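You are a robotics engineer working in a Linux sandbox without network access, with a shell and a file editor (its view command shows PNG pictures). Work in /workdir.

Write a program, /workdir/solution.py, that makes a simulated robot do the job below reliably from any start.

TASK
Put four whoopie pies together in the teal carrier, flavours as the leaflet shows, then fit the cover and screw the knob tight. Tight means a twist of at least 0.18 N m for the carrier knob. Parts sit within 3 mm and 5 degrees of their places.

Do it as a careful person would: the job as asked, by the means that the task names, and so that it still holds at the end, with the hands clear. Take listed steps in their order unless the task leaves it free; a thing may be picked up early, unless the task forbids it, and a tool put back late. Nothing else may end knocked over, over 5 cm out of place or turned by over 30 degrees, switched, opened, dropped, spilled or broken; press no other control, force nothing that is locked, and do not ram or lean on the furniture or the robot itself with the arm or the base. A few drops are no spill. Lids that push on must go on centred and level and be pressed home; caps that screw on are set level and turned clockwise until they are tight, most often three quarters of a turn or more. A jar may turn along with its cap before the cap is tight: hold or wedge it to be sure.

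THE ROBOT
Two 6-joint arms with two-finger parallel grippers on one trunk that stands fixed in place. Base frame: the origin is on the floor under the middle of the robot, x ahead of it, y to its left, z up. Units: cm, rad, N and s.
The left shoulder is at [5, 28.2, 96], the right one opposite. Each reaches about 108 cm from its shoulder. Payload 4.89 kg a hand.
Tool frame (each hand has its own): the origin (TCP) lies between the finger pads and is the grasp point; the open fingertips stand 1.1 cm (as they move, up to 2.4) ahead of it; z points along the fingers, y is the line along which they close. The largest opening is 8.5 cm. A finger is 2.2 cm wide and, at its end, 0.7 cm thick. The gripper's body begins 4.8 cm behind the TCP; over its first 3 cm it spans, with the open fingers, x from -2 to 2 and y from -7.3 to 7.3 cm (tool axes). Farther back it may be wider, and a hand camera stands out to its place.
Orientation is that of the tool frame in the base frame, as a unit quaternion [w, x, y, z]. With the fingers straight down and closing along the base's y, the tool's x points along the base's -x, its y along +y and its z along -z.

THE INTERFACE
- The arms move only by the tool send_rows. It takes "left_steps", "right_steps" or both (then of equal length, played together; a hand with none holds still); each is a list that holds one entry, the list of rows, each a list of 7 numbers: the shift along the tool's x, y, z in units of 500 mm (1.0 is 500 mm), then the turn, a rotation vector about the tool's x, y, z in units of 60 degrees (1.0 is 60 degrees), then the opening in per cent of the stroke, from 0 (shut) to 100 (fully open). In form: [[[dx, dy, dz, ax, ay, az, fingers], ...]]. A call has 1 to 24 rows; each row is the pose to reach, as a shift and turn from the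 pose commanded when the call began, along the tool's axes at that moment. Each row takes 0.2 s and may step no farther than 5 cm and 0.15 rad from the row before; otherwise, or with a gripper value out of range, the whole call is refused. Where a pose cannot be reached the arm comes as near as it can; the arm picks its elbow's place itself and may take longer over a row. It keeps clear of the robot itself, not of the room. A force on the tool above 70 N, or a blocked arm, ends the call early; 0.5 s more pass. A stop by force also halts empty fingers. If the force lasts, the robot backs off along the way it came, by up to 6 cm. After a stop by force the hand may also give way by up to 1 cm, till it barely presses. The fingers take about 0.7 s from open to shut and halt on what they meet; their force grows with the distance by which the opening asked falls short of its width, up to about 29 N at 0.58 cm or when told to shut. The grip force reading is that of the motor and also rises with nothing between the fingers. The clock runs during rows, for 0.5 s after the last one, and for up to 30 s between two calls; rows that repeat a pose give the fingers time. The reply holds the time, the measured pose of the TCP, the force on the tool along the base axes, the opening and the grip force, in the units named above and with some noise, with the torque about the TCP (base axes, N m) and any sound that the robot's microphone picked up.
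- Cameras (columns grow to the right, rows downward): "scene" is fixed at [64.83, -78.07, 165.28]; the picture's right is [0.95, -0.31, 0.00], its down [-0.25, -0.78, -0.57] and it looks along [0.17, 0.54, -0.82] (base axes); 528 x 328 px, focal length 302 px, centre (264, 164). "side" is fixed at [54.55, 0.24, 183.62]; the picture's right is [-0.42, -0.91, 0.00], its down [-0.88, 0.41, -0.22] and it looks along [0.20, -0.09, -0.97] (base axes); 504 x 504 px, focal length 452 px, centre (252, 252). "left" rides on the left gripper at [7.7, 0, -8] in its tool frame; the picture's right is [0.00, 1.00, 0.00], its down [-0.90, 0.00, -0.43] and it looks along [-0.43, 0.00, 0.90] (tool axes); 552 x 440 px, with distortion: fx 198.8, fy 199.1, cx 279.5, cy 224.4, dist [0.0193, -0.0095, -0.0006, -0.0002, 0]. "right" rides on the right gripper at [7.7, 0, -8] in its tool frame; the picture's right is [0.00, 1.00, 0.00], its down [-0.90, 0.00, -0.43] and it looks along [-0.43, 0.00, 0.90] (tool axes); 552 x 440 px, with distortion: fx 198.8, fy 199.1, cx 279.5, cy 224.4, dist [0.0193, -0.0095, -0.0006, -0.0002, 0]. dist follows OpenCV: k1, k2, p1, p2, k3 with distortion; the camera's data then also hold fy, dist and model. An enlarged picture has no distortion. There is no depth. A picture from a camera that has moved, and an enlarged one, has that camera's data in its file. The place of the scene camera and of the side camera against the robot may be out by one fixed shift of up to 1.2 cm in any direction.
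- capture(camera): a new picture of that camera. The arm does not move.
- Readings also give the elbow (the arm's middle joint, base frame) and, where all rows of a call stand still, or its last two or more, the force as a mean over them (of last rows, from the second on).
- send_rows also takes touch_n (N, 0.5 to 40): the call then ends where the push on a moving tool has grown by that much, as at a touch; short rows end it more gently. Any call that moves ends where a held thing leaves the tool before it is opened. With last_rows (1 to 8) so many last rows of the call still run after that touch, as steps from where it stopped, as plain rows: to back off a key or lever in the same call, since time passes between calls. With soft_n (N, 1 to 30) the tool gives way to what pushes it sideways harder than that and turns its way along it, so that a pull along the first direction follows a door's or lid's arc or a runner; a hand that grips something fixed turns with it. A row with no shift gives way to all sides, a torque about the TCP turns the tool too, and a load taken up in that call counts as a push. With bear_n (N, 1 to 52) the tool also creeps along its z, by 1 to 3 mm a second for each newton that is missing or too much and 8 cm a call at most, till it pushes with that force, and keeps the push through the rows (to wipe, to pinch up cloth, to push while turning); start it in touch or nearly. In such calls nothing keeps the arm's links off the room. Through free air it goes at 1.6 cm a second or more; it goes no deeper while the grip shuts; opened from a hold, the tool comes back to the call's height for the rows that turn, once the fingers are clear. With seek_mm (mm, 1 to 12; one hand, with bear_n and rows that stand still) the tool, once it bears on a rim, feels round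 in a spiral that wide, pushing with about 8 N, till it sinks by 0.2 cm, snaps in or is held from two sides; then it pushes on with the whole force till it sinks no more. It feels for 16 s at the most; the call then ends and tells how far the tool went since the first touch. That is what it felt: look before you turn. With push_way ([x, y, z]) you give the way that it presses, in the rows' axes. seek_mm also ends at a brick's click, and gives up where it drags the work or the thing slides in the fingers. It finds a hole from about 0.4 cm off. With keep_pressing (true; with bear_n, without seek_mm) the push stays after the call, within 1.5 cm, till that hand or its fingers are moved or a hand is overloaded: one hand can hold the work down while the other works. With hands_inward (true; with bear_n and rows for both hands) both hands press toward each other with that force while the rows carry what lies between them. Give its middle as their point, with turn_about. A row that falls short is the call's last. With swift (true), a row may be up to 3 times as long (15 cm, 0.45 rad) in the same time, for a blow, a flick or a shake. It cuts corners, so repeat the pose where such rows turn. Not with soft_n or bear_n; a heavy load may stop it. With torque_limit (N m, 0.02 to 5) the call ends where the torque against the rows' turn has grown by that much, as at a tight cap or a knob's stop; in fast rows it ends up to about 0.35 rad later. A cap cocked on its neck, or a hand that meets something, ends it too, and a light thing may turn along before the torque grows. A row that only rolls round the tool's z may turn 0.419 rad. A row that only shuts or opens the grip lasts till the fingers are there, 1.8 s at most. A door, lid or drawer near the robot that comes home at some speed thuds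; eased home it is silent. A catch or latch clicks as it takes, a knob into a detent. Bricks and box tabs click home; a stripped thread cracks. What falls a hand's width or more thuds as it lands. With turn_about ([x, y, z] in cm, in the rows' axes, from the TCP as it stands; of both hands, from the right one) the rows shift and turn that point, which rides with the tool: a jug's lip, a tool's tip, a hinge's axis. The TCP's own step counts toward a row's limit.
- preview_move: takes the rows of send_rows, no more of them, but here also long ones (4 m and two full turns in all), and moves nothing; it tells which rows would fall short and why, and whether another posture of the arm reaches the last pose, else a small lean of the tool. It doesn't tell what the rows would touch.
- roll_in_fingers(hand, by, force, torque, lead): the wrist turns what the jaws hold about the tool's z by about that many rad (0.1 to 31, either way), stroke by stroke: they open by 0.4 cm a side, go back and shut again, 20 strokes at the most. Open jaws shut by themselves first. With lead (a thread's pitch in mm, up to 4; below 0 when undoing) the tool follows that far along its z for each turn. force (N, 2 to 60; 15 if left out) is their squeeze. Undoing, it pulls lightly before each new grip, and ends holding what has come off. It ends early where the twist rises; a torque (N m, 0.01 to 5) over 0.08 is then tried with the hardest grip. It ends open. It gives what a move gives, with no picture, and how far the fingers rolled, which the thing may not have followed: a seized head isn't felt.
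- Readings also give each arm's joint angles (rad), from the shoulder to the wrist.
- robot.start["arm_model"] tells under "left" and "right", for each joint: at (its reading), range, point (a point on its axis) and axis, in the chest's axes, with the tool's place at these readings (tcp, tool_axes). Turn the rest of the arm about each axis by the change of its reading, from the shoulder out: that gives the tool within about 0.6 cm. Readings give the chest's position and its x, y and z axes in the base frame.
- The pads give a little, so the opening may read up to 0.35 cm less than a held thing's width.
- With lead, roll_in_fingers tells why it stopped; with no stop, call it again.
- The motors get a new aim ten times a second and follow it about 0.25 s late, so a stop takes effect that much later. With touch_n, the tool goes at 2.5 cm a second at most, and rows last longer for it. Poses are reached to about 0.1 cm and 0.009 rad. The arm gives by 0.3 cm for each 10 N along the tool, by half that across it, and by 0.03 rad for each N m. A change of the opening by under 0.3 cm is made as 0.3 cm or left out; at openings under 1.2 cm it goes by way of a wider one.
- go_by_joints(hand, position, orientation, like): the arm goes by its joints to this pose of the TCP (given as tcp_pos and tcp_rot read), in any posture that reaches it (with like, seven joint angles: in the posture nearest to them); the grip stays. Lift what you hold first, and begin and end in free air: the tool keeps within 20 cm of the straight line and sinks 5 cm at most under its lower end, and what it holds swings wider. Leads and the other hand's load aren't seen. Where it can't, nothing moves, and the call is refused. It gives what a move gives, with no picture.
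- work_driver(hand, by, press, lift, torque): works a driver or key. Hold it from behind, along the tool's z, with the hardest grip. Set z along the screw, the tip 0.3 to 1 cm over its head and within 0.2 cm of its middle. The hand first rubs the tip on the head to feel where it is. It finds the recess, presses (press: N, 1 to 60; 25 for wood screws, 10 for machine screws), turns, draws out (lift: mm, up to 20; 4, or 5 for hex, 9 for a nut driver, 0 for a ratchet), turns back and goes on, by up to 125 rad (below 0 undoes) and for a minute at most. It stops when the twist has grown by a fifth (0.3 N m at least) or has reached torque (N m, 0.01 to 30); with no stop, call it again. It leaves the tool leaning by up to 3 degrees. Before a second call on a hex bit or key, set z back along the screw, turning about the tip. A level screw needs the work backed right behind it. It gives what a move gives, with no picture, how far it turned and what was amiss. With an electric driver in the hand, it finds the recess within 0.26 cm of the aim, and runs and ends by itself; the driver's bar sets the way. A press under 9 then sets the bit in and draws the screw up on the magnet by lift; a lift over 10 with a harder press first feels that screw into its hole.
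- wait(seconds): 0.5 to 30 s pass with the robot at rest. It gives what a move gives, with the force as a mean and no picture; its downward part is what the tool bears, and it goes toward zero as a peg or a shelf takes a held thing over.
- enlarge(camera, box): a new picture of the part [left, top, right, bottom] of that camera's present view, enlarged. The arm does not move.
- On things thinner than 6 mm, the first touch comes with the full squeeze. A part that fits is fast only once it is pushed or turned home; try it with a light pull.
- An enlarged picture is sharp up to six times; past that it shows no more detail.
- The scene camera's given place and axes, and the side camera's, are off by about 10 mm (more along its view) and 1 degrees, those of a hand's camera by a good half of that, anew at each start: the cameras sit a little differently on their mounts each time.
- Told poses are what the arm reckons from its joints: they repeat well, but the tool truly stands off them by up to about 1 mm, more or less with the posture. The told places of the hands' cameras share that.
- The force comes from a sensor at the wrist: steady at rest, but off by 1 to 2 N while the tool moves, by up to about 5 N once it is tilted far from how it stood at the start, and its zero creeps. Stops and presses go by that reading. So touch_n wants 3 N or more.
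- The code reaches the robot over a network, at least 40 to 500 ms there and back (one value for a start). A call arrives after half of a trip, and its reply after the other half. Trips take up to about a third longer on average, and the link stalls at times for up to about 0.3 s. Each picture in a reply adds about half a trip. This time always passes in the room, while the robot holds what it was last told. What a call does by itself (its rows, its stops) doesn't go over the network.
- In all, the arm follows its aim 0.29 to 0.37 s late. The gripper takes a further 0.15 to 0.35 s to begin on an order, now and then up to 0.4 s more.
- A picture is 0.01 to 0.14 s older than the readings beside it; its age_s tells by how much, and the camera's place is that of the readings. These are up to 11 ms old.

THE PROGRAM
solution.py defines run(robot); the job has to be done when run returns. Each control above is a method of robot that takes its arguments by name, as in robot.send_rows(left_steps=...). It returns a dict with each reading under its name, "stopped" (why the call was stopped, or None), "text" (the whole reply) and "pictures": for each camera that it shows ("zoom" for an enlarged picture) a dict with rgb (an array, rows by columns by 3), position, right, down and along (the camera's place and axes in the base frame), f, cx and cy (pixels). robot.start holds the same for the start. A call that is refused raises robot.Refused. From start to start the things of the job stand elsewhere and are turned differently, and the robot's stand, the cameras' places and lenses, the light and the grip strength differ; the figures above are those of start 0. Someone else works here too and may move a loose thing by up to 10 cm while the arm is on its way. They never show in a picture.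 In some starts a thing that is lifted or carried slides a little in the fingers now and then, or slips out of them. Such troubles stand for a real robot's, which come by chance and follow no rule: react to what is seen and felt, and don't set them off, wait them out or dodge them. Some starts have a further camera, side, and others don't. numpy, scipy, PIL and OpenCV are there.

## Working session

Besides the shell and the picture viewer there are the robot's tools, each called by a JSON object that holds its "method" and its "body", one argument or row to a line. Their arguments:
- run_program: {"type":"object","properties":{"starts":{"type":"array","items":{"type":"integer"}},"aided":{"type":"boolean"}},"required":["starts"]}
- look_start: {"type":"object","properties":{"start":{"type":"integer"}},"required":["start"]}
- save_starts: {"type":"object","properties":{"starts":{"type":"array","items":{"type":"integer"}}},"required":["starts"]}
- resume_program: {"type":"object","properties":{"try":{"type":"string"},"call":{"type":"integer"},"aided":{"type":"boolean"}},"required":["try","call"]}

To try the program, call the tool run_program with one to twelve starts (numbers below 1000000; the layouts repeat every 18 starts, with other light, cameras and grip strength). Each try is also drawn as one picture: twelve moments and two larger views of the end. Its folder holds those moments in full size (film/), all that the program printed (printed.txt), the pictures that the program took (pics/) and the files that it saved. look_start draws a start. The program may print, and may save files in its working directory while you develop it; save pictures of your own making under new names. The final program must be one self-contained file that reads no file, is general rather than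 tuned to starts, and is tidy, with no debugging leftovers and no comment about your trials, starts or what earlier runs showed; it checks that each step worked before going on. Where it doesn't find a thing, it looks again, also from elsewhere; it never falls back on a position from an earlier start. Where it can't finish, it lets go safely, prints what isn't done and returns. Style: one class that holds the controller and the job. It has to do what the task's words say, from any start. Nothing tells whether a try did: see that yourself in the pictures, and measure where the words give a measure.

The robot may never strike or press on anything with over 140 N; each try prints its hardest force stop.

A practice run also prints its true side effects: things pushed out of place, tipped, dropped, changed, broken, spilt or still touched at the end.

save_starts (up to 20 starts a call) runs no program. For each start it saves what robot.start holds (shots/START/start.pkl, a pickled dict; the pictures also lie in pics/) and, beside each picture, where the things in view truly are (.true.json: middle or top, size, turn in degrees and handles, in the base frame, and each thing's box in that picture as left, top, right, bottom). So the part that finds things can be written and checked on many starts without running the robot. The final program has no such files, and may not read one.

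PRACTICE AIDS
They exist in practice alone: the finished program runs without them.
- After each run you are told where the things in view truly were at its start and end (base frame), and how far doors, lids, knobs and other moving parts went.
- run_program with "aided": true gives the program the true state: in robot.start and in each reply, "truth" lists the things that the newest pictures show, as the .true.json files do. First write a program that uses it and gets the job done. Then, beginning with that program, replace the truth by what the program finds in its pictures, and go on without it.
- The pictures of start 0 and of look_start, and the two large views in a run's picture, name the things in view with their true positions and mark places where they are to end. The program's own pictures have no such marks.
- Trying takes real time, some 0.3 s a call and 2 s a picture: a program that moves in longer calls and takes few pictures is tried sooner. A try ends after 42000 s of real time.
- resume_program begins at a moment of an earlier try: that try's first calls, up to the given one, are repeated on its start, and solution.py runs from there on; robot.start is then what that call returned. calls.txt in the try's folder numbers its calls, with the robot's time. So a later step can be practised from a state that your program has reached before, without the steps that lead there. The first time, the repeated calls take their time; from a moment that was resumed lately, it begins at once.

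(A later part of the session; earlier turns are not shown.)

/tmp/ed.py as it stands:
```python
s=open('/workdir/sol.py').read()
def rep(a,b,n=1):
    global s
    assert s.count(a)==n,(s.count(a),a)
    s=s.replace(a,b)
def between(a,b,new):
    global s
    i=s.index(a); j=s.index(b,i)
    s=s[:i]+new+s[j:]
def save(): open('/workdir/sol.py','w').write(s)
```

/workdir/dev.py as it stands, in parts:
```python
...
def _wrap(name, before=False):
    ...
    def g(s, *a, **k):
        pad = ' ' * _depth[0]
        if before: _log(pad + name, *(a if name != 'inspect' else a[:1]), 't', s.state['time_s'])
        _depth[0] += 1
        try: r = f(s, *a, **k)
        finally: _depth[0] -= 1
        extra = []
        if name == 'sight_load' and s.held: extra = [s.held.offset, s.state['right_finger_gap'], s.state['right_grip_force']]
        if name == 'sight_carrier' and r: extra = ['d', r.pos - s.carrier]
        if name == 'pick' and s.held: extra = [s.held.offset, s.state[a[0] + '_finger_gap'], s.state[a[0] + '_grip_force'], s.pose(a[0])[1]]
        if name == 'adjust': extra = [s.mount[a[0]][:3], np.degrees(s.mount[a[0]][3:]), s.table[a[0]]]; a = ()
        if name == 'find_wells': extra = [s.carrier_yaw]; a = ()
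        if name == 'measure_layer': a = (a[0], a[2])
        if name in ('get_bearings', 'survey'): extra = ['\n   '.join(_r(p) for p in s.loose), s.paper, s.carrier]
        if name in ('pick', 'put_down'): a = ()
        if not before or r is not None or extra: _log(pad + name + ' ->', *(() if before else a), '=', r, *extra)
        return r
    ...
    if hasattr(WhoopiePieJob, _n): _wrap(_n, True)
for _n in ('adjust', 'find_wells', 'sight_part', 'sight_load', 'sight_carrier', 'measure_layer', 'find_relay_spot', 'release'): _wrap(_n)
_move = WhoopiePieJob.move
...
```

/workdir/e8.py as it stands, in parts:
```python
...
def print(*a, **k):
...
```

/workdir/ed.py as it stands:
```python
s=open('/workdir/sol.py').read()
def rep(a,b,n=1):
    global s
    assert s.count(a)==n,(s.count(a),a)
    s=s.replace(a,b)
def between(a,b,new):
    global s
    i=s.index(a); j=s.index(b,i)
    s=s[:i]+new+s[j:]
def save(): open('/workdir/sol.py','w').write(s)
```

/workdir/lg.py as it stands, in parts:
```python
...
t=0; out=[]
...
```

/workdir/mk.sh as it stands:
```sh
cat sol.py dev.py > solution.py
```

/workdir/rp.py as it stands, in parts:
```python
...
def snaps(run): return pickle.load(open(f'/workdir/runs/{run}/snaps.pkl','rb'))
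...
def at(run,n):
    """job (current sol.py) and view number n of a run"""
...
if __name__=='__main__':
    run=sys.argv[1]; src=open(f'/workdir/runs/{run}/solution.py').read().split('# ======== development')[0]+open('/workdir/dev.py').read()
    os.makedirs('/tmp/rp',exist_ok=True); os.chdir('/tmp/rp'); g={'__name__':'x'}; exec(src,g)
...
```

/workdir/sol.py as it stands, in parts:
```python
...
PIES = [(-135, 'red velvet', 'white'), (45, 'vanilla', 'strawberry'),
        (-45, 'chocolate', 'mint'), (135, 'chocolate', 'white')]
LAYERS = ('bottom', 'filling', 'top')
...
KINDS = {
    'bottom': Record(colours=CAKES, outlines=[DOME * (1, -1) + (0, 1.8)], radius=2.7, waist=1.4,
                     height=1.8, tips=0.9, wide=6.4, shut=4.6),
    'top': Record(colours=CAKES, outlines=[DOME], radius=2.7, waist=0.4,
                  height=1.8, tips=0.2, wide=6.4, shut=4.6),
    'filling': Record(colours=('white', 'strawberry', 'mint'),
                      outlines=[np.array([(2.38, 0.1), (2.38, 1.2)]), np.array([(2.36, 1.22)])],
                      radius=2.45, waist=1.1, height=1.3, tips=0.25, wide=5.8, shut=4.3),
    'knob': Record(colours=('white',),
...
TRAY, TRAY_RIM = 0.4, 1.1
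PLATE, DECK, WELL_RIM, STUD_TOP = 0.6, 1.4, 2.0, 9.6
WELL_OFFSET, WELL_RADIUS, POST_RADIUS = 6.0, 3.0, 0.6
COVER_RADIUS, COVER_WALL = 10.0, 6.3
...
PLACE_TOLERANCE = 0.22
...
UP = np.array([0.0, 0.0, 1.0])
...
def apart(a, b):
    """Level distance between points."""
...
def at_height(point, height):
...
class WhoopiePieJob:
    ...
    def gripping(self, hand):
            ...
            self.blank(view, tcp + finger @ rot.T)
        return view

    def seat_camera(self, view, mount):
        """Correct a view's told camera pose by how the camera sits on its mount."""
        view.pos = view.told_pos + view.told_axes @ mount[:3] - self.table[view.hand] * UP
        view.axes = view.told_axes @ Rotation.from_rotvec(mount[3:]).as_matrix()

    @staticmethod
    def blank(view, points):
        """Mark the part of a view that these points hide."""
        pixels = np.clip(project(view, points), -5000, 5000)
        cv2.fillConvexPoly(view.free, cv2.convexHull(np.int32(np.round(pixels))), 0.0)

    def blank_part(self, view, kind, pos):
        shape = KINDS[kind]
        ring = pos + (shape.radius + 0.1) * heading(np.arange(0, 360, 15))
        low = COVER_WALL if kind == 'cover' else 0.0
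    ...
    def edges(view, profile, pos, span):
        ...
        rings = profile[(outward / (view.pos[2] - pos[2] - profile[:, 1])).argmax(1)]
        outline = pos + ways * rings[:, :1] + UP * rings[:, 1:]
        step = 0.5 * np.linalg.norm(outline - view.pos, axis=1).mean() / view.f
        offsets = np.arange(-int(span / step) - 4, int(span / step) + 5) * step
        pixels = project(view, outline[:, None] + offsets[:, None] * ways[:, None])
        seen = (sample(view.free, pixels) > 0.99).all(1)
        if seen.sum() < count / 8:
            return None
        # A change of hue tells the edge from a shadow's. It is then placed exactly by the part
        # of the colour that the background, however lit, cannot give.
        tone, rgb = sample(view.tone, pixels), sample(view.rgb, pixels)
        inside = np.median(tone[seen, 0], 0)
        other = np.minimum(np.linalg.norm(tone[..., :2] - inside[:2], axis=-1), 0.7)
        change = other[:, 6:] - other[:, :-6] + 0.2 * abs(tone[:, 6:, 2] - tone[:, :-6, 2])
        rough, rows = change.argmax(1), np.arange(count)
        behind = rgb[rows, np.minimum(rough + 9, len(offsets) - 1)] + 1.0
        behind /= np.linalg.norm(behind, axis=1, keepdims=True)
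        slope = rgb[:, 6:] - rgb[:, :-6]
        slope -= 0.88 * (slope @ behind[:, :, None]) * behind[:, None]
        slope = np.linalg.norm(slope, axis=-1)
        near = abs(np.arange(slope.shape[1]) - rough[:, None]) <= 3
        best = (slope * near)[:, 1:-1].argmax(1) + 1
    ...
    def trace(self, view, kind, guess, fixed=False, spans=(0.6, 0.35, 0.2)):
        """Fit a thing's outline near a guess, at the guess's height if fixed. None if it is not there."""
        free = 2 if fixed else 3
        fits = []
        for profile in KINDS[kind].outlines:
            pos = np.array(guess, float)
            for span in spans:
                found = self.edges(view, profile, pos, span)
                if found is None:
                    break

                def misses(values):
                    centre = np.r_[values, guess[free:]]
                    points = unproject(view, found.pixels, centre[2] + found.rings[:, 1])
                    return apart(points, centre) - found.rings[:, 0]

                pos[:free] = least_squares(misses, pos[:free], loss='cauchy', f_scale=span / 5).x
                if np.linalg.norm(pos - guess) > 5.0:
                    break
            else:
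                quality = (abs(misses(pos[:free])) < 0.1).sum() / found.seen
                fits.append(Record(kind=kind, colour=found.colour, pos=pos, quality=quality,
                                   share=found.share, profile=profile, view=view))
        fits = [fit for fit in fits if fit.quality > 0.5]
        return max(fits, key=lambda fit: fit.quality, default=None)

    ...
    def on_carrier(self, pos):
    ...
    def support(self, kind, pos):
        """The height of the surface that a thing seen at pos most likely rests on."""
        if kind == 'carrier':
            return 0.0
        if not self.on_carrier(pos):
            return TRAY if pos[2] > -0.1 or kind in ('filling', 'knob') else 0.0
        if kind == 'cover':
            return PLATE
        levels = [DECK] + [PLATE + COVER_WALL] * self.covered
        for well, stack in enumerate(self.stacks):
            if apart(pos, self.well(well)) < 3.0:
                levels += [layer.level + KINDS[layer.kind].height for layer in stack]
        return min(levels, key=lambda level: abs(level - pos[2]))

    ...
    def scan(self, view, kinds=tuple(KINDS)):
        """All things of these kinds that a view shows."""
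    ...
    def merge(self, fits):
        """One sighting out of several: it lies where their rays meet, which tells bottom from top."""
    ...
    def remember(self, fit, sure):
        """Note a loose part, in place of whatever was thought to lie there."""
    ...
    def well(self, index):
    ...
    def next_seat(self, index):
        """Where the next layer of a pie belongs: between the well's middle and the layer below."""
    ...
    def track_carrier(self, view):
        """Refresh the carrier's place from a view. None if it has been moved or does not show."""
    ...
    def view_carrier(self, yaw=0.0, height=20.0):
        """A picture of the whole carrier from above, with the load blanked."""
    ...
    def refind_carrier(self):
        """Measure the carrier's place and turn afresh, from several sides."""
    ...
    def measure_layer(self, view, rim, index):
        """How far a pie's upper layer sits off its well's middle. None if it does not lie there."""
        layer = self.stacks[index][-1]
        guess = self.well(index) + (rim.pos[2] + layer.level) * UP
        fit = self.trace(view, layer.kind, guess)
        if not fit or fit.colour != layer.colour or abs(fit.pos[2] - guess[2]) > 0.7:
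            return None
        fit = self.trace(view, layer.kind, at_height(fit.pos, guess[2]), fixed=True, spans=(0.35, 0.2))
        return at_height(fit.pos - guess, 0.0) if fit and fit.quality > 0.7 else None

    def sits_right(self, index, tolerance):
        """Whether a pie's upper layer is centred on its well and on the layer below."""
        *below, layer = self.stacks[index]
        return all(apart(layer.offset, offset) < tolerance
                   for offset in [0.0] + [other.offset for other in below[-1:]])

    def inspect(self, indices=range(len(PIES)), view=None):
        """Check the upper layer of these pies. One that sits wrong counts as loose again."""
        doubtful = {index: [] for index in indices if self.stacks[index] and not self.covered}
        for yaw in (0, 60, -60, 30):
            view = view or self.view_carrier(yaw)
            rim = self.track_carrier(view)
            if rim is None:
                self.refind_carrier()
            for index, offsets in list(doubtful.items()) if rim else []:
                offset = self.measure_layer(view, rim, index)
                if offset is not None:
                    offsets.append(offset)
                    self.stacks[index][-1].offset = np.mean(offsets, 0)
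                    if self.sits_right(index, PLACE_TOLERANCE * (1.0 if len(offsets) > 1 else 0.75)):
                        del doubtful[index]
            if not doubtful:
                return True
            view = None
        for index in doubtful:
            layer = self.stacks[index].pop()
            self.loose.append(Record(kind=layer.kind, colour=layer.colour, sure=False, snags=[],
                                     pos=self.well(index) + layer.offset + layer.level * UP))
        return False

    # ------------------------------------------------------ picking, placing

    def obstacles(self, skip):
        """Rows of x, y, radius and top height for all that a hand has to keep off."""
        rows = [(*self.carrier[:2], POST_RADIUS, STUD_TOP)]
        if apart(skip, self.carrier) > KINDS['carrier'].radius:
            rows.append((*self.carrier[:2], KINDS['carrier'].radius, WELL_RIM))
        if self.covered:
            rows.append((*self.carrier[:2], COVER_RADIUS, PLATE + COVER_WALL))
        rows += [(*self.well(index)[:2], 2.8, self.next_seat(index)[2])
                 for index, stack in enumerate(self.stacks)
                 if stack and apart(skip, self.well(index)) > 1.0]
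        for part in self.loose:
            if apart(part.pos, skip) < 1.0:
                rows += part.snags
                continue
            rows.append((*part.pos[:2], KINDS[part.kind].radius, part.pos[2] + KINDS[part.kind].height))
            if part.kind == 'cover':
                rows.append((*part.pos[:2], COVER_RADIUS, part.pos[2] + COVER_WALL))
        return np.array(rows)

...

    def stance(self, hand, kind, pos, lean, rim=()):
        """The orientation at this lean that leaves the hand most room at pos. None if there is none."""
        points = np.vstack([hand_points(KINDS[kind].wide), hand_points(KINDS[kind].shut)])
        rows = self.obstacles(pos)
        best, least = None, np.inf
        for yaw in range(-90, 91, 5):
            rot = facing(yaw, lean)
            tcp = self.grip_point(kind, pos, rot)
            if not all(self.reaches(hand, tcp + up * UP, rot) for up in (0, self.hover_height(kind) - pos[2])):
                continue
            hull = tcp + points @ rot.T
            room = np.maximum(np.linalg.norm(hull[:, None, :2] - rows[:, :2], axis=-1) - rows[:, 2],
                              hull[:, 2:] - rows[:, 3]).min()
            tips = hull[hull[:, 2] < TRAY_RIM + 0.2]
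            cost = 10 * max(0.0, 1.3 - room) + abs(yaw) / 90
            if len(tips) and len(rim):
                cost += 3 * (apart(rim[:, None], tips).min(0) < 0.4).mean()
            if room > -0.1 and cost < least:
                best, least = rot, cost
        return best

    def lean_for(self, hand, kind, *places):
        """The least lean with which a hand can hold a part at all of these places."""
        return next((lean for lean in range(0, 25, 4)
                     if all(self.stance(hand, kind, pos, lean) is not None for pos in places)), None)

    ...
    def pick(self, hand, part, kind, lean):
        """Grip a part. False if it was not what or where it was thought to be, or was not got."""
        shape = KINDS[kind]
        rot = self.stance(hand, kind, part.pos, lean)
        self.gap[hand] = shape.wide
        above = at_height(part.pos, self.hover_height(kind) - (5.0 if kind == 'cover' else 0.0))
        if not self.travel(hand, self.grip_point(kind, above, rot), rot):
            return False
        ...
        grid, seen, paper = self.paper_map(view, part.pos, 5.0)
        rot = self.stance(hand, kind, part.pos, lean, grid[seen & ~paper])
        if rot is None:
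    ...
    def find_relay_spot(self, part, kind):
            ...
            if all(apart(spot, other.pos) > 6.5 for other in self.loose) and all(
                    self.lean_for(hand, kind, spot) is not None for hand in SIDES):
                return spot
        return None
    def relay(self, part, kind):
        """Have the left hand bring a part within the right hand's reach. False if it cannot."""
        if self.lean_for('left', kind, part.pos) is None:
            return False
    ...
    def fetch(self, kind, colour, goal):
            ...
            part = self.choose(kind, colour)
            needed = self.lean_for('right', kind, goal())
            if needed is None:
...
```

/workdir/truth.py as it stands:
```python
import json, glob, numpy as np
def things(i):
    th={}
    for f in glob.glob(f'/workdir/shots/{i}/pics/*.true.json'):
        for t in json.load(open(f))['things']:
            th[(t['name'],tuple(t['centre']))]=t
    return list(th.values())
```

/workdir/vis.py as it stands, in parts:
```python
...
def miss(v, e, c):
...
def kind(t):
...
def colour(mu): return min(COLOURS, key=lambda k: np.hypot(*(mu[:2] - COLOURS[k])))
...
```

View /workdir/v/a.png

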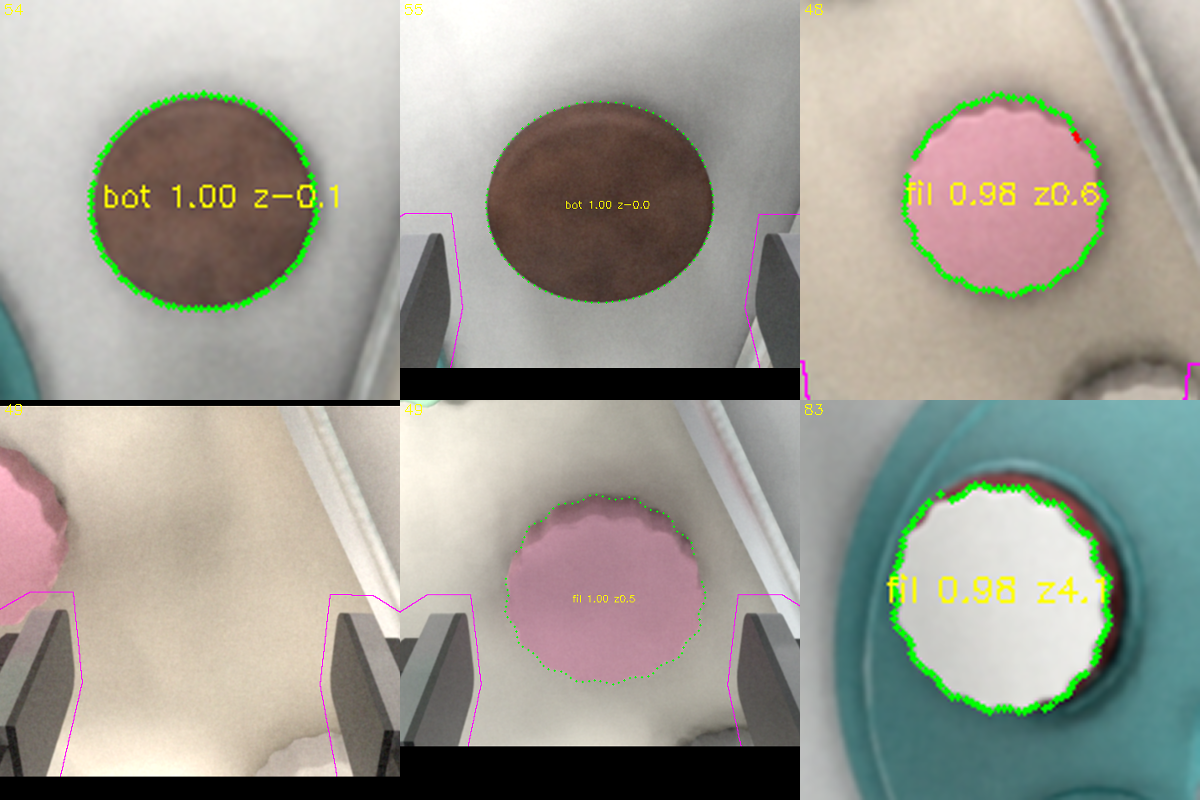

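```bash
cd /workdir; cat > /tmp/p3.py <<'EOF'
exec(open('/workdir/ed.py').read())
rep("""        # A change of hue tells the edge from a shadow's. It is then placed exactly by the part
        # of the colour that the background, however lit, cannot give.""",
"""        # The first change of hue tells the edge from a shadow's. It is then placed exactly by
        # the part of the colour that the background, however lit, cannot give.""")
rep("""        other = np.minimum(np.linalg.norm(tone[..., :2] - inside[:2], axis=-1), 0.7)
""","""        other = np.maximum.accumulate(np.linalg.norm(tone[..., :2] - inside[:2], axis=-1), axis=1)
        other = np.minimum(other, 0.2 + 0.45 * np.linalg.norm(inside[:2]))
""")
rep("""        fits = [fit for fit in fits if fit.quality > 0.5]
        return max(fits, key=lambda fit: fit.quality, default=None)""",
"""        fits = [fit for fit in fits if fit.quality > 0.5]
        return next((fit for fit in fits if all(fit.quality > other.quality - 0.08 for other in fits)), None)""")
rep("""            return TRAY if pos[2] > -0.1 or kind in ('filling', 'knob') else 0.0
""","""            return TRAY if pos[2] > 0.12 or kind == 'knob' else 0.0
""")
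rep("radius=2.45, waist=1.1, height=1.3, tips=0.25, wide=5.8, shut=4.3)","radius=2.45, waist=1.1, height=1.3, tips=0.25, wide=5.8, shut=4.15)")
rep("[np.array([(2.38, 0.1), (2.38, 1.2)]), np.array([(2.36, 1.22)])]","[np.array([(2.41, 0.1), (2.41, 1.2)]), np.array([(2.38, 1.22)])]")
between("        guess = self.well(index) + (rim.pos[2] + layer.level) * UP","    def sits_right(", '''        seat = self.well(index) + (rim.pos[2] + layer.level) * UP
        fit = self.trace(view, layer.kind, seat, fixed=True)
        if fit and fit.colour == layer.colour and fit.quality > 0.7:
            return at_height(fit.pos - seat, 0.0)
        return None

''')
between("    def inspect(self","    # ------------------------------------------------------ picking", '''    def inspect(self, indices=range(len(PIES)), view=None):
        """Check the upper layer of these pies from up to four sides. False if one is not right."""
        doubtful = {index: [] for index in indices if self.stacks[index] and not self.covered}
        views = []
        for yaw in (0, 60, -60, 30):
            views.append(self.view_carrier(yaw) if views or not view else view)
            rim = self.track_carrier(views[-1])
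            if rim is None:
                self.refind_carrier()
            for index, offsets in list(doubtful.items()) if rim else []:
                offset = self.measure_layer(views[-1], rim, index)
                if offset is not None:
                    offsets.append(offset)
                    self.stacks[index][-1].offset = np.mean(offsets, 0)
                    if self.sits_right(index, PLACE_TOLERANCE * (1.0 if len(offsets) > 1 else 0.75)):
                        del doubtful[index]
            if not doubtful:
                return True
        for group in self.group(views, LAYERS):
            self.remember(self.merge(group), False)
        for index in doubtful:
            self.strike_layer(index)
        return False

    def strike_layer(self, index):
        """Count a pie's upper layer as loose again, unless it is merely hidden by a stray part."""
        layer = self.stacks[index][-1]
        pos = self.well(index) + layer.offset + layer.level * UP
        strays = [part for part in self.loose if apart(part.pos, pos) < 5.0]
        if any(part.colour != layer.colour and part.pos[2] > layer.level + 0.6 for part in strays):
            return
        self.stacks[index].pop()
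        if not any(part.colour == layer.colour for part in strays):
            self.loose.append(Record(kind=layer.kind, colour=layer.colour, pos=pos, sure=False, snags=[]))

''')
between("    def obstacles(self, skip):","    @staticmethod\n    def grip_point", '''    def obstacles(self, pos, part=None):
        """Rows of x, y, radius and top height for all that a hand has to keep off at pos."""
        rows = [(*self.carrier[:2], POST_RADIUS, STUD_TOP)]
        if apart(pos, self.carrier) > KINDS['carrier'].radius:
            rows.append((*self.carrier[:2], KINDS['carrier'].radius, WELL_RIM))
        if self.covered:
            rows.append((*self.carrier[:2], COVER_RADIUS, PLATE + COVER_WALL))
        rows += [(*self.well(index)[:2], 2.8, self.next_seat(index)[2])
                 for index, stack in enumerate(self.stacks)
                 if stack and apart(pos, self.well(index)) > 1.0]
        for other in self.loose:
            shape = KINDS[other.kind]
            if other is part:
                rows += part.snags
                continue
            rows.append((*other.pos[:2], shape.radius, other.pos[2] + shape.height))
            if other.kind == 'cover':
                rows.append((*other.pos[:2], COVER_RADIUS, other.pos[2] + COVER_WALL))
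        return np.array(rows)

''')
rep("def stance(self, hand, kind, pos, lean, rim=()):","def stance(self, hand, kind, pos, lean, part=None, rim=()):")
rep("rows = self.obstacles(pos)\n","rows = self.obstacles(pos, part)\n")
rep("def lean_for(self, hand, kind, *places):","def lean_for(self, hand, part, kind, *places):")
rep("self.stance(hand, kind, pos, lean) is not None for pos in places)), None)","self.stance(hand, kind, pos, lean, part) is not None for pos in places)), None)")
rep("rot = self.stance(hand, kind, part.pos, lean)\n","rot = self.stance(hand, kind, part.pos, lean, part)\n")
rep("self.stance(hand, kind, part.pos, lean, grid[seen & ~paper])","self.stance(hand, kind, part.pos, lean, part, grid[seen & ~paper])")
rep("self.lean_for(hand, kind, spot)","self.lean_for(hand, part, kind, spot)")
rep("self.lean_for('left', kind,","self.lean_for('left', part, kind,",2)
rep("self.lean_for('right', kind,","self.lean_for('right', part, kind,",2)
save()
d=open('/workdir/dev.py').read()
d=d.replace("        if name == 'adjust':","        if name == 'set_gap': extra = [s.state[a[0] + '_finger_gap'], s.state[a[0] + '_grip_force']]\n        if name == 'set_gap' and (a[1] > 4.7 or s.gripping(a[0])): return r\n        if name == 'adjust':")
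d=d.replace("'find_relay_spot', 'release'):","'find_relay_spot', 'release', 'set_gap'):")
open('/workdir/dev.py','w').write(d)
EOF
python /tmp/p3.py; cat > chk.py <<'EOF'
import sys; sys.path.insert(0,'/workdir')
from rp import *
from sol import *
import collections
# re-measure all layers in all inspect views, and free fits in pick views
for run in sys.argv[1:]:
    S=snaps(run); M=collections.defaultdict(list); Z=collections.defaultdict(list); miss=[]
    for n in S:
        who=S[n][3]
        if who in('add_layer','view_carrier'):
            job,v=at(run,n); rim=job.track_carrier(v)
            if rim is None: miss.append((n,'rim')); continue
            for i,st in enumerate(job.stacks):
                if st:
                    o=job.measure_layer(v,rim,i)
                    if o is None: miss.append((n,i))
                    else: M[i,st[-1].kind[:3]].append(o[:2])
        if who=='sight_part':
            job,v=at(run,n)
            for f in job.scan(v,LAYERS+('knob','cover')):
                if not job.on_carrier(f.pos) and apart(f.pos,v.middle)<2: Z[f.kind[:3],f.colour[:3],int(v.half)].append(round(float(f.pos[2]),2))
    print(run,'miss',miss)
    print('  ',' '.join('%s%s n%d %s sd%s;'%(k[0],k[1],len(M[k]),np.mean(M[k],0).round(2),np.std(M[k],0).max().round(2)) for k in sorted(M)))
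    print('  ',' '.join('%s %s %s %s;'%(*k,Z[k][:4]) for k in sorted(Z)))
EOF
(python chk.py 013_start9 013_start3 > /tmp/a.txt &  python chk.py 013_start10 013_start14 > /tmp/b.txt; wait); cat /tmp/a.txt /tmp/b.txt | cut -c1-700
```

```text
013_start9 miss [(41, 2), (47, 1), (62, 2)]
   0bot n5 [0.03 0.04] sd0.01; 0fil n7 [-0.13  0.02] sd0.02; 1bot n4 [-0.    0.13] sd0.01; 1fil n6 [0.03 0.08] sd0.02; 2bot n4 [0.02 0.04] sd0.01; 2fil n4 [-0.   -0.01] sd0.02; 3bot n5 [-0.    0.05] sd0.01; 3fil n4 [-0.11  0.07] sd0.02;
   bot cho 5 [0.39, 0.35, 0.36]; bot cho 13 [0.31, 0.36, 0.31]; bot red 5 [0.37]; bot red 13 [0.22]; bot van 5 [0.4]; bot van 13 [0.27]; fil min 5 [0.4]; fil min 13 [0.38]; fil str 5 [0.41]; fil str 13 [0.39]; fil whi 5 [0.42, 0.59]; fil whi 13 [0.66, 0.53];
013_start3 miss [(41, 2), (47, 1), (64, 2), (83, 3), (84, 3), (85, 3), (86, 3)]
   0bot n5 [ 0.01 -0.  ] sd0.02; 0fil n30 [0.01 0.07] sd0.02; 1bot n4 [-0.06  0.02] sd0.01; 1fil n29 [-0.06  0.09] sd0.02; 2bot n4 [0.03 0.09] sd0.02; 2fil n27 [0.   0.08] sd0.02; 3bot n5 [-0.01 -0.03] sd0.01; 3fil n8 [-0.05  0.05] sd0.03;
   bot cho 5 [0.36, 0.31, 0.34]; bot cho 13 [0.34, 0.28, 0.36]; bot red 5 [0.34]; bot red 13 [0.23]; bot van 5 [0.36]; bot van 13 [0.28]; fil min 5 [0.38]; fil min 13 [0.36]; fil str 5 [0.38, 0.38]; fil str 13 [0.33, 0.3]; fil whi 5 [0.35, 0.41]; fil whi 13 [0.64, 0.5]; top cho 13 [0.38, 0.4];
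013_start10 miss [(41, 2), (47, 1), (71, 2), (79, 2), (90, 2)]
   0bot n5 [-0.02  0.05] sd0.01; 0fil n21 [-0.11 -0.02] sd0.02; 1bot n5 [-0.03  0.03] sd0.01; 1fil n19 [-0.06  0.01] sd0.03; 2bot n5 [-0.    0.01] sd0.01; 2fil n15 [-0.06 -0.  ] sd0.02; 3bot n6 [0.01 0.08] sd0.01; 3fil n17 [-0.08  0.05] sd0.04;
   bot cho 5 [0.37, 0.32, 0.39]; bot cho 13 [0.37, 0.3, 0.37]; bot red 5 [0.38]; bot red 13 [0.29]; bot van 5 [0.4]; bot van 13 [0.36]; fil min 5 [0.41]; fil min 13 [0.37]; fil str 5 [0.37]; fil str 13 [0.36, 0.31]; fil whi 5 [0.37, 0.36]; fil whi 13 [0.3, 0.61];
013_start14 miss []
   0bot n11 [ 0.09 -0.  ] sd0.01; 1bot n10 [-0. -0.] sd0.0; 2bot n9 [-0.03 -0.05] sd0.01;
   bot cho 5 [0.37, 0.33, 0.35, -0.02]; bot cho 13 [0.37, 0.33, 0.35, -0.07]; bot red 5 [0.36]; bot red 13 [0.26]; bot van 5 [0.36]; bot van 13 [0.29]; top cho 13 [0.45, 0.43];
```

```bash
cd /workdir; sh mk.sh
```

```text
(no output)
```

{"method": "run_program", "body": {
  "starts": [9,3,10,14,15,2],
  "aided": true
}}

```text
start 9: the program ran to its end; ended at 1018 s after 490 calls; force stops 0; side effects: none; picture: runs/014_start9/film.png
truly, at the start (base frame, cm): pie carrier middle [78.4, -12.0, 78.8], turned -106.0 degrees; chocolate cake cap middle [81.6, 8.4, 75.3], turned 178.0 degrees; marshmallow filling middle [81.6, -33.0, 75.0], turned -92.0 degrees; chocolate cake cap middle [81.9, 16.9, 75.3], turned -92.0 degrees; red velvet cake cap middle [73.0, 8.7, 75.3], turned -142.0 degrees; marshmallow filling middle [64.5, -40.3, 75.0], turned -92.0 degrees; red velvet cake cap middle [90.5, 16.6, 75.3], turned -22.0 degrees; chocolate cake cap middle [82.2, 25.5, 75.3], turned -102.0 degrees; mint filling middle [64.8, -32.3, 75.0], turned -92.0 degrees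; chocolate cake cap middle [73.6, 25.8, 75.3], turned 48.0 degrees; vanilla cake cap middle [73.3, 17.3, 75.3], turned -62.0 degrees; strawberry filling middle [73.1, -32.7, 75.0], turned -92.0 degrees; vanilla cake cap middle [90.2, 8.0, 75.3], turned 118.0 degrees; carrier cover middle [77.8, -49.2, 78.3], turned -92.0 degrees; carrier knob middle [90.8, 25.2, 75.9], turned -92.0 degrees; filling tray middle [74.6, -44.2, 74.5], turned -92.0 degrees
truly, at the end (base frame, cm): pie carrier middle [78.4, -12.0, 78.8], turned -106.0 degrees; chocolate cake cap middle [75.6, -6.8, 76.3], turned 166.0 degrees; marshmallow filling middle [75.6, -6.8, 77.8], turned -148.0 degrees; chocolate cake cap middle [75.5, -6.7, 79.4], turned -120.0 degrees; red velvet cake cap middle [73.2, -14.9, 76.3], turned -141.0 degrees; marshmallow filling middle [73.0, -14.9, 77.8], turned -93.0 degrees; red velvet cake cap middle [73.0, -14.9, 79.4], turned -20.0 degrees; chocolate cake cap middle [81.3, -17.3, 76.3], turned -120.0 degrees; mint filling middle [81.2, -17.3, 77.8], turned -108.0 degrees; chocolate cake cap middle [81.1, -17.3, 79.4], turned 30.0 degrees; vanilla cake cap middle [83.7, -9.1, 76.3], turned -63.0 degrees; strawberry filling middle [83.7, -9.2, 77.8], turned -57.0 degrees; vanilla cake cap middle [83.6, -9.1, 79.4], turned 117.0 degrees; carrier cover middle [77.8, -49.1, 78.3], turned -92.0 degrees; carrier knob middle [90.8, 25.2, 75.9], turned -92.0 degrees; filling tray middle [74.6, -44.2, 74.5], turned -92.0 degrees
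Stopped: the carrier cannot be found again. Not done: 0 of the 12 pie layers, the cover, the knob.

start 3: the program ran to its end; ended at 861 s after 479 calls; force stops 0; side effects: none; picture: runs/014_start3/film.png
truly, at the start (base frame, cm): pie carrier middle [82.8, -12.9, 78.8], turned -79.0 degrees; chocolate cake cap middle [82.4, 10.2, 75.3], turned -176.0 degrees; marshmallow filling middle [91.6, -37.7, 75.0], turned -97.0 degrees; chocolate cake cap middle [81.8, 18.8, 75.3], turned -86.0 degrees; red velvet cake cap middle [73.8, 9.6, 75.3], turned -136.0 degrees; marshmallow filling middle [74.0, -43.7, 75.0], turned -97.0 degrees; red velvet cake cap middle [90.3, 19.5, 75.3], turned -16.0 degrees; chocolate cake cap middle [81.1, 27.4, 75.3], turned -96.0 degrees; mint filling middle [74.9, -35.7, 75.0], turned -97.0 degrees; chocolate cake cap middle [72.5, 26.7, 75.3], turned 54.0 degrees; vanilla cake cap middle [73.2, 18.2, 75.3], turned -56.0 degrees; strawberry filling middle [83.2, -36.7, 75.0], turned -97.0 degrees; vanilla cake cap middle [91.0, 10.9, 75.3], turned 124.0 degrees; carrier cover middle [86.7, -53.5, 78.3], turned -97.0 degrees; carrier knob middle [89.7, 28.1, 75.9], turned -86.0 degrees; cake tray middle [81.8, 18.8, 74.5], turned -86.0 degrees
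truly, at the end (base frame, cm): pie carrier middle [82.8, -12.9, 78.8], turned -79.0 degrees; chocolate cake cap middle [87.8, -16.2, 76.3], turned -86.0 degrees; marshmallow filling middle [77.9, -9.6, 77.8], turned -97.0 degrees; chocolate cake cap middle [77.9, -9.5, 79.4], turned -98.0 degrees; red velvet cake cap middle [79.5, -17.8, 76.3], turned -126.0 degrees; marshmallow filling middle [79.5, -17.9, 77.8], turned -88.0 degrees; red velvet cake cap middle [79.4, -17.9, 79.4], turned -5.0 degrees; chocolate cake cap middle [78.0, -9.5, 76.3], turned -101.0 degrees; mint filling middle [87.8, -16.2, 77.8], turned -97.0 degrees; chocolate cake cap middle [87.8, -16.3, 79.4], turned 63.0 degrees; vanilla cake cap middle [86.3, -7.9, 76.3], turned -36.0 degrees; strawberry filling middle [86.2, -8.0, 77.8], turned -93.0 degrees; vanilla cake cap middle [86.2, -8.0, 79.4], turned 135.0 degrees; carrier cover middle [86.7, -53.5, 78.3], turned -97.0 degrees; carrier knob middle [89.7, 28.1, 75.9], turned -86.0 degrees; filling tray middle [83.8, -48.4, 74.5], turned -97.0 degrees
Stopped: the carrier cannot be found again. Not done: 0 of the 12 pie layers, the cover, the knob.

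start 10: the program ran to its end; ended at 989 s after 542 calls; force stops 0; side effects: pie high0 is still touched; picture: runs/014_start10/film.png
truly, at the start (base frame, cm): pie carrier middle [79.8, -16.4, 78.8], turned -99.0 degrees; chocolate cake cap middle [74.9, 7.7, 75.3], turned 164.0 degrees; marshmallow filling middle [84.5, -35.2, 75.0], turned -87.0 degrees; chocolate cake cap middle [77.2, 16.0, 75.3], turned -106.0 degrees; red velvet cake cap middle [66.6, 10.0, 75.3], turned -156.0 degrees; marshmallow filling middle [68.1, -44.0, 75.0], turned -87.0 degrees; red velvet cake cap middle [85.5, 13.7, 75.3], turned -36.0 degrees; chocolate cake cap middle [79.5, 24.3, 75.3], turned -116.0 degrees; mint filling middle [67.7, -36.0, 75.0], turned -87.0 degrees; chocolate cake cap middle [71.2, 26.6, 75.3], turned 34.0 degrees; vanilla cake cap middle [68.9, 18.3, 75.3], turned -76.0 degrees; strawberry filling middle [76.0, -35.6, 75.0], turned -87.0 degrees; vanilla cake cap middle [83.2, 5.4, 75.3], turned 104.0 degrees; carrier cover middle [82.2, -51.6, 78.3], turned -87.0 degrees; carrier knob middle [87.8, 22.0, 75.9], turned -106.0 degrees
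truly, at the end (base frame, cm): pie carrier middle [79.8, -16.4, 78.8], turned -99.0 degrees; chocolate cake cap middle [83.3, -21.2, 76.3], turned 160.0 degrees; marshmallow filling middle [76.2, -11.4, 77.8], turned -140.0 degrees; chocolate cake cap middle [61.9, -40.0, 94.4], turned -105.0 degrees; red velvet cake cap middle [74.9, -19.8, 76.3], turned -156.0 degrees; marshmallow filling middle [74.9, -19.8, 77.8], turned -86.0 degrees; red velvet cake cap middle [74.8, -19.8, 79.4], turned -38.0 degrees; chocolate cake cap middle [76.2, -11.4, 76.3], turned -120.0 degrees; mint filling middle [83.2, -21.1, 77.8], turned -91.0 degrees; chocolate cake cap middle [71.2, 26.6, 75.3], turned 34.0 degrees; vanilla cake cap middle [84.6, -12.7, 76.3], turned -75.0 degrees; strawberry filling middle [84.6, -12.8, 77.8], turned -63.0 degrees; vanilla cake cap middle [84.5, -12.7, 79.4], turned 105.0 degrees; carrier cover middle [82.2, -51.6, 78.3], turned -87.0 degrees; carrier knob middle [87.8, 22.0, 75.9], turned -106.0 degrees; filling tray middle [78.5, -47.0, 74.5], turned -87.0 degrees
Stopped: the top cannot be put back. Not done: 2 of the 12 pie layers, the cover, the knob.

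start 14: the program ran to its end; ended at 1071 s after 616 calls; force stops 0; side effects: pie high0 is still touched; picture: runs/014_start14/film.png
truly, at the start (base frame, cm): pie carrier middle [77.2, -14.5, 78.8], turned -87.0 degrees; chocolate cake cap middle [74.6, 10.5, 75.3], turned 169.0 degrees; marshmallow filling middle [82.1, -31.6, 75.0], turned -89.0 degrees; chocolate cake cap middle [76.1, 18.9, 75.3], turned -101.0 degrees; red velvet cake cap middle [66.1, 12.1, 75.3], turned -151.0 degrees; marshmallow filling middle [65.5, -39.9, 75.0], turned -89.0 degrees; red velvet cake cap middle [84.6, 17.3, 75.3], turned -31.0 degrees; chocolate cake cap middle [77.7, 27.4, 75.3], turned -111.0 degrees; mint filling middle [65.3, -31.9, 75.0], turned -89.0 degrees; chocolate cake cap middle [69.3, 29.0, 75.3], turned 39.0 degrees; vanilla cake cap middle [67.7, 20.5, 75.3], turned -71.0 degrees; strawberry filling middle [73.6, -31.8, 75.0], turned -89.0 degrees; vanilla cake cap middle [83.0, 8.9, 75.3], turned 109.0 degrees; carrier cover middle [79.3, -48.0, 78.3], turned -89.0 degrees; carrier knob middle [86.2, 25.8, 75.9], turned -101.0 degrees; cake tray middle [76.1, 18.9, 74.5], turned -101.0 degrees
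truly, at the end (base frame, cm): pie carrier middle [77.2, -14.5, 78.8], turned -87.0 degrees; chocolate cake cap middle [81.6, -18.5, 76.3], turned -176.0 degrees; marshmallow filling middle [72.7, -10.3, 77.8], turned -25.0 degrees; chocolate cake cap middle [78.4, -16.0, 90.4], turned 180.0 degrees; red velvet cake cap middle [73.1, -18.8, 76.3], turned -145.0 degrees; marshmallow filling middle [73.1, -18.8, 77.8], turned -28.0 degrees; red velvet cake cap middle [72.9, -18.7, 79.4], turned -22.0 degrees; chocolate cake cap middle [72.8, -10.3, 76.3], turned -105.0 degrees; mint filling middle [81.5, -18.5, 77.8], turned -46.0 degrees; chocolate cake cap middle [69.3, 29.0, 75.3], turned 39.0 degrees; vanilla cake cap middle [81.2, -9.9, 76.3], turned -66.0 degrees; strawberry filling middle [81.1, -9.9, 77.8], turned -45.0 degrees; vanilla cake cap middle [81.1, -10.0, 79.4], turned 105.0 degrees; carrier cover middle [79.3, -48.0, 78.3], turned -89.0 degrees; carrier knob middle [86.2, 25.8, 75.9], turned -101.0 degrees; leaflet middle [106.1, -21.8, 87.3], turned -91.0 degrees
CRASH  672, in view_carrier
    view = self.look('right', self.carrier + DECK * UP, 16.0)
  File "solution.py", line 1167, in _look2
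    if v.n > _MAXPICS: raise KeyboardInterrupt('too many pictures')
                       ^^^^^^^^^^^^^^^^^^^^^^^^^^^^^^^^^^^^^^^^^^^^
KeyboardInterrupt: too many pictures

start 15: the program ran to its end; ended at 1168 s after 618 calls; force stops 0; side effects: none; picture: runs/014_start15/film.png
truly, at the start (base frame, cm): pie carrier middle [81.7, -13.4, 78.8], turned -91.0 degrees; chocolate cake cap middle [81.6, 6.3, 75.3], turned -173.0 degrees; marshmallow filling middle [80.6, -30.9, 75.0], turned -89.0 degrees; chocolate cake cap middle [80.6, 14.8, 75.3], turned -83.0 degrees; red velvet cake cap middle [73.1, 5.2, 75.3], turned -133.0 degrees; marshmallow filling middle [64.0, -39.2, 75.0], turned -89.0 degrees; red velvet cake cap middle [89.2, 15.8, 75.3], turned -13.0 degrees; chocolate cake cap middle [79.6, 23.3, 75.3], turned -93.0 degrees; mint filling middle [63.8, -31.3, 75.0], turned -89.0 degrees; chocolate cake cap middle [71.1, 22.3, 75.3], turned 57.0 degrees; vanilla cake cap middle [72.1, 13.8, 75.3], turned -53.0 degrees; strawberry filling middle [72.1, -31.1, 75.0], turned -89.0 degrees; vanilla cake cap middle [90.2, 7.3, 75.3], turned 127.0 degrees; carrier cover middle [77.9, -47.2, 78.3], turned -89.0 degrees; carrier knob middle [88.1, 24.4, 75.9], turned -83.0 degrees; filling tray middle [74.4, -42.5, 74.5], turned -89.0 degrees
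truly, at the end (base frame, cm): pie carrier middle [87.8, -13.3, 78.8], turned -90.0 degrees; chocolate cake cap middle [91.8, -17.5, 76.3], turned -177.0 degrees; marshmallow filling middle [83.3, -17.4, 77.8], turned -135.0 degrees; chocolate cake cap middle [80.6, 14.8, 75.3], turned -83.0 degrees; red velvet cake cap middle [83.4, -17.5, 76.3], turned -134.0 degrees; marshmallow filling middle [64.0, -39.2, 75.0], turned -89.0 degrees; red velvet cake cap middle [89.2, 15.8, 75.3], turned -13.0 degrees; chocolate cake cap middle [83.5, -9.1, 76.3], turned -95.0 degrees; mint filling middle [63.8, -31.3, 75.0], turned -89.0 degrees; chocolate cake cap middle [71.1, 22.3, 75.3], turned 57.0 degrees; vanilla cake cap middle [91.9, -8.8, 76.3], turned -48.0 degrees; strawberry filling middle [91.6, -9.1, 77.9], turned -139.0 degrees; vanilla cake cap middle [90.2, 7.3, 75.3], turned 127.0 degrees; carrier cover middle [77.9, -47.2, 78.3], turned -89.0 degrees; carrier knob middle [88.1, 24.4, 75.9], turned -83.0 degrees; leaflet middle [109.9, -2.7, 87.3], turned -88.0 degrees
CRASH  672, in view_carrier
    view = self.look('right', self.carrier + DECK * UP, 16.0)
  File "solution.py", line 1167, in _look2
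    if v.n > _MAXPICS: raise KeyboardInterrupt('too many pictures')
                       ^^^^^^^^^^^^^^^^^^^^^^^^^^^^^^^^^^^^^^^^^^^^
KeyboardInterrupt: too many pictures

start 2: the program ran to its end; ended at 360 s after 189 calls; force stops 0; side effects: none; picture: runs/014_start2/film.png
truly, at the start (base frame, cm): pie carrier middle [83.5, -11.4, 78.8], turned 83.0 degrees; chocolate cake cap middle [74.8, 9.9, 75.3], turned 169.0 degrees; marshmallow filling middle [81.5, -35.7, 75.0], turned -79.0 degrees; chocolate cake cap middle [76.4, 18.4, 75.3], turned -101.0 degrees; red velvet cake cap middle [66.3, 11.5, 75.3], turned -151.0 degrees; marshmallow filling middle [66.5, -46.7, 75.0], turned -79.0 degrees; red velvet cake cap middle [84.8, 16.8, 75.3], turned -31.0 degrees; chocolate cake cap middle [78.0, 26.8, 75.3], turned -111.0 degrees; mint filling middle [65.0, -38.9, 75.0], turned -79.0 degrees; chocolate cake cap middle [69.5, 28.4, 75.3], turned 39.0 degrees; vanilla cake cap middle [67.9, 19.9, 75.3], turned -71.0 degrees; strawberry filling middle [73.1, -37.3, 75.0], turned -79.0 degrees; vanilla cake cap middle [83.2, 8.3, 75.3], turned 109.0 degrees; carrier cover middle [81.5, -52.3, 78.3], turned -79.0 degrees; carrier knob middle [86.4, 25.2, 75.9], turned -101.0 degrees
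truly, at the end (base frame, cm): pie carrier middle [83.5, -11.4, 78.8], turned 83.0 degrees; chocolate cake cap middle [87.3, -16.2, 76.3], turned 163.0 degrees; marshmallow filling middle [81.5, -35.7, 75.0], turned -79.0 degrees; chocolate cake cap middle [71.0, 13.9, 75.3], turned -104.0 degrees; red velvet cake cap middle [78.8, -15.2, 76.3], turned -151.0 degrees; marshmallow filling middle [66.5, -46.7, 75.0], turned -79.0 degrees; red velvet cake cap middle [84.8, 16.8, 75.3], turned -31.0 degrees; chocolate cake cap middle [79.8, -6.7, 76.3], turned -104.0 degrees; mint filling middle [65.0, -38.9, 75.0], turned -79.0 degrees; chocolate cake cap middle [69.5, 28.4, 75.3], turned 39.0 degrees; vanilla cake cap middle [88.3, -7.8, 76.3], turned -72.0 degrees; strawberry filling middle [73.1, -37.3, 75.0], turned -79.0 degrees; vanilla cake cap middle [83.2, 8.3, 75.3], turned 109.0 degrees; carrier cover middle [81.5, -52.3, 78.3], turned -79.0 degrees; carrier knob middle [86.4, 25.2, 75.9], turned -101.0 degrees; filling tray middle [77.3, -48.2, 74.5], turned -79.0 degrees
Stopped: the place of the bottom is out of reach. Not done: 9 of the 12 pie layers, the cover, the knob.
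```

```bash
cd /workdir; python - <<'EOF'
from truth import things
print([ (i,[round(t['yaw']) for t in things(i) if t['name']=='pie carrier']) for i in range(18)])
print([ (t['name'],{k:v for k,v in t.items() if k not in('name','box')}) for t in things(2) if t['name'] in('pie carrier',)])
EOF
python -c "
import cv2;i=cv2.imread('/workdir/runs/014_start2/film.png');print(i.shape)"; python lg.py 014_start2 180 | grep -vE "^ +<" | cut -c1-420 | tail -14
```

```text
[(0, [-91]), (1, [-96]), (2, [83]), (3, [-79]), (4, [-101]), (5, [-89]), (6, [-100]), (7, [-96]), (8, [-93]), (9, [-106]), (10, [-99]), (11, [5]), (12, [-87]), (13, [-91]), (14, [-87]), (15, [-91]), (16, [-91]), (17, [-98])]
[('pie carrier', {'centre': [83.5, -11.4, 78.8], 'size': [21.0, 21.0, 9.6], 'yaw': 83.0, 'tilt': 0, 'foot_top_z': [74.0, 83.6]})]
(1000, 1280, 3)
TRUTH marshmallow fi well 2 [-5.69,-19.57] foot 74.40 tilt 0
TRUTH marshmallow fi well 0 [-12.27,-31.61] foot 74.40 tilt 0
TRUTH mint fil well 0 [-13.77,-23.81] foot 74.40 tilt 0
TRUTH straw fil well 0 [-5.67,-22.21] foot 74.40 tilt 0
TRUTH choc cake well 3 [-8.81,20.57] foot 74.40 tilt 0
TRUTH red cak well 3 [4.99,23.47] foot 74.40 tilt 0
TRUTH choc cake well 3 [-10.31,35.07] foot 74.40 tilt 0
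TRUTH vanilla cake c well 3 [3.39,14.97] foot 74.40 tilt 0
TRUTH carrier knob well 3 [6.59,31.87] foot 74.40 tilt 0
TRUTH choc cake well 2 [0.11,-0.07] foot 75.40 tilt 180
TRUTH red cak well 0 [0.03,-0.11] foot 75.40 tilt 180
TRUTH choc cake well 3 [-0.01,-0.03] foot 75.40 tilt 180
TRUTH vanilla cake c well 1 [0.07,-0.09] foot 75.40 tilt 180
TRUTH carrier cover well 2 [-5.69,-36.17] foot 74.40 tilt 0
```

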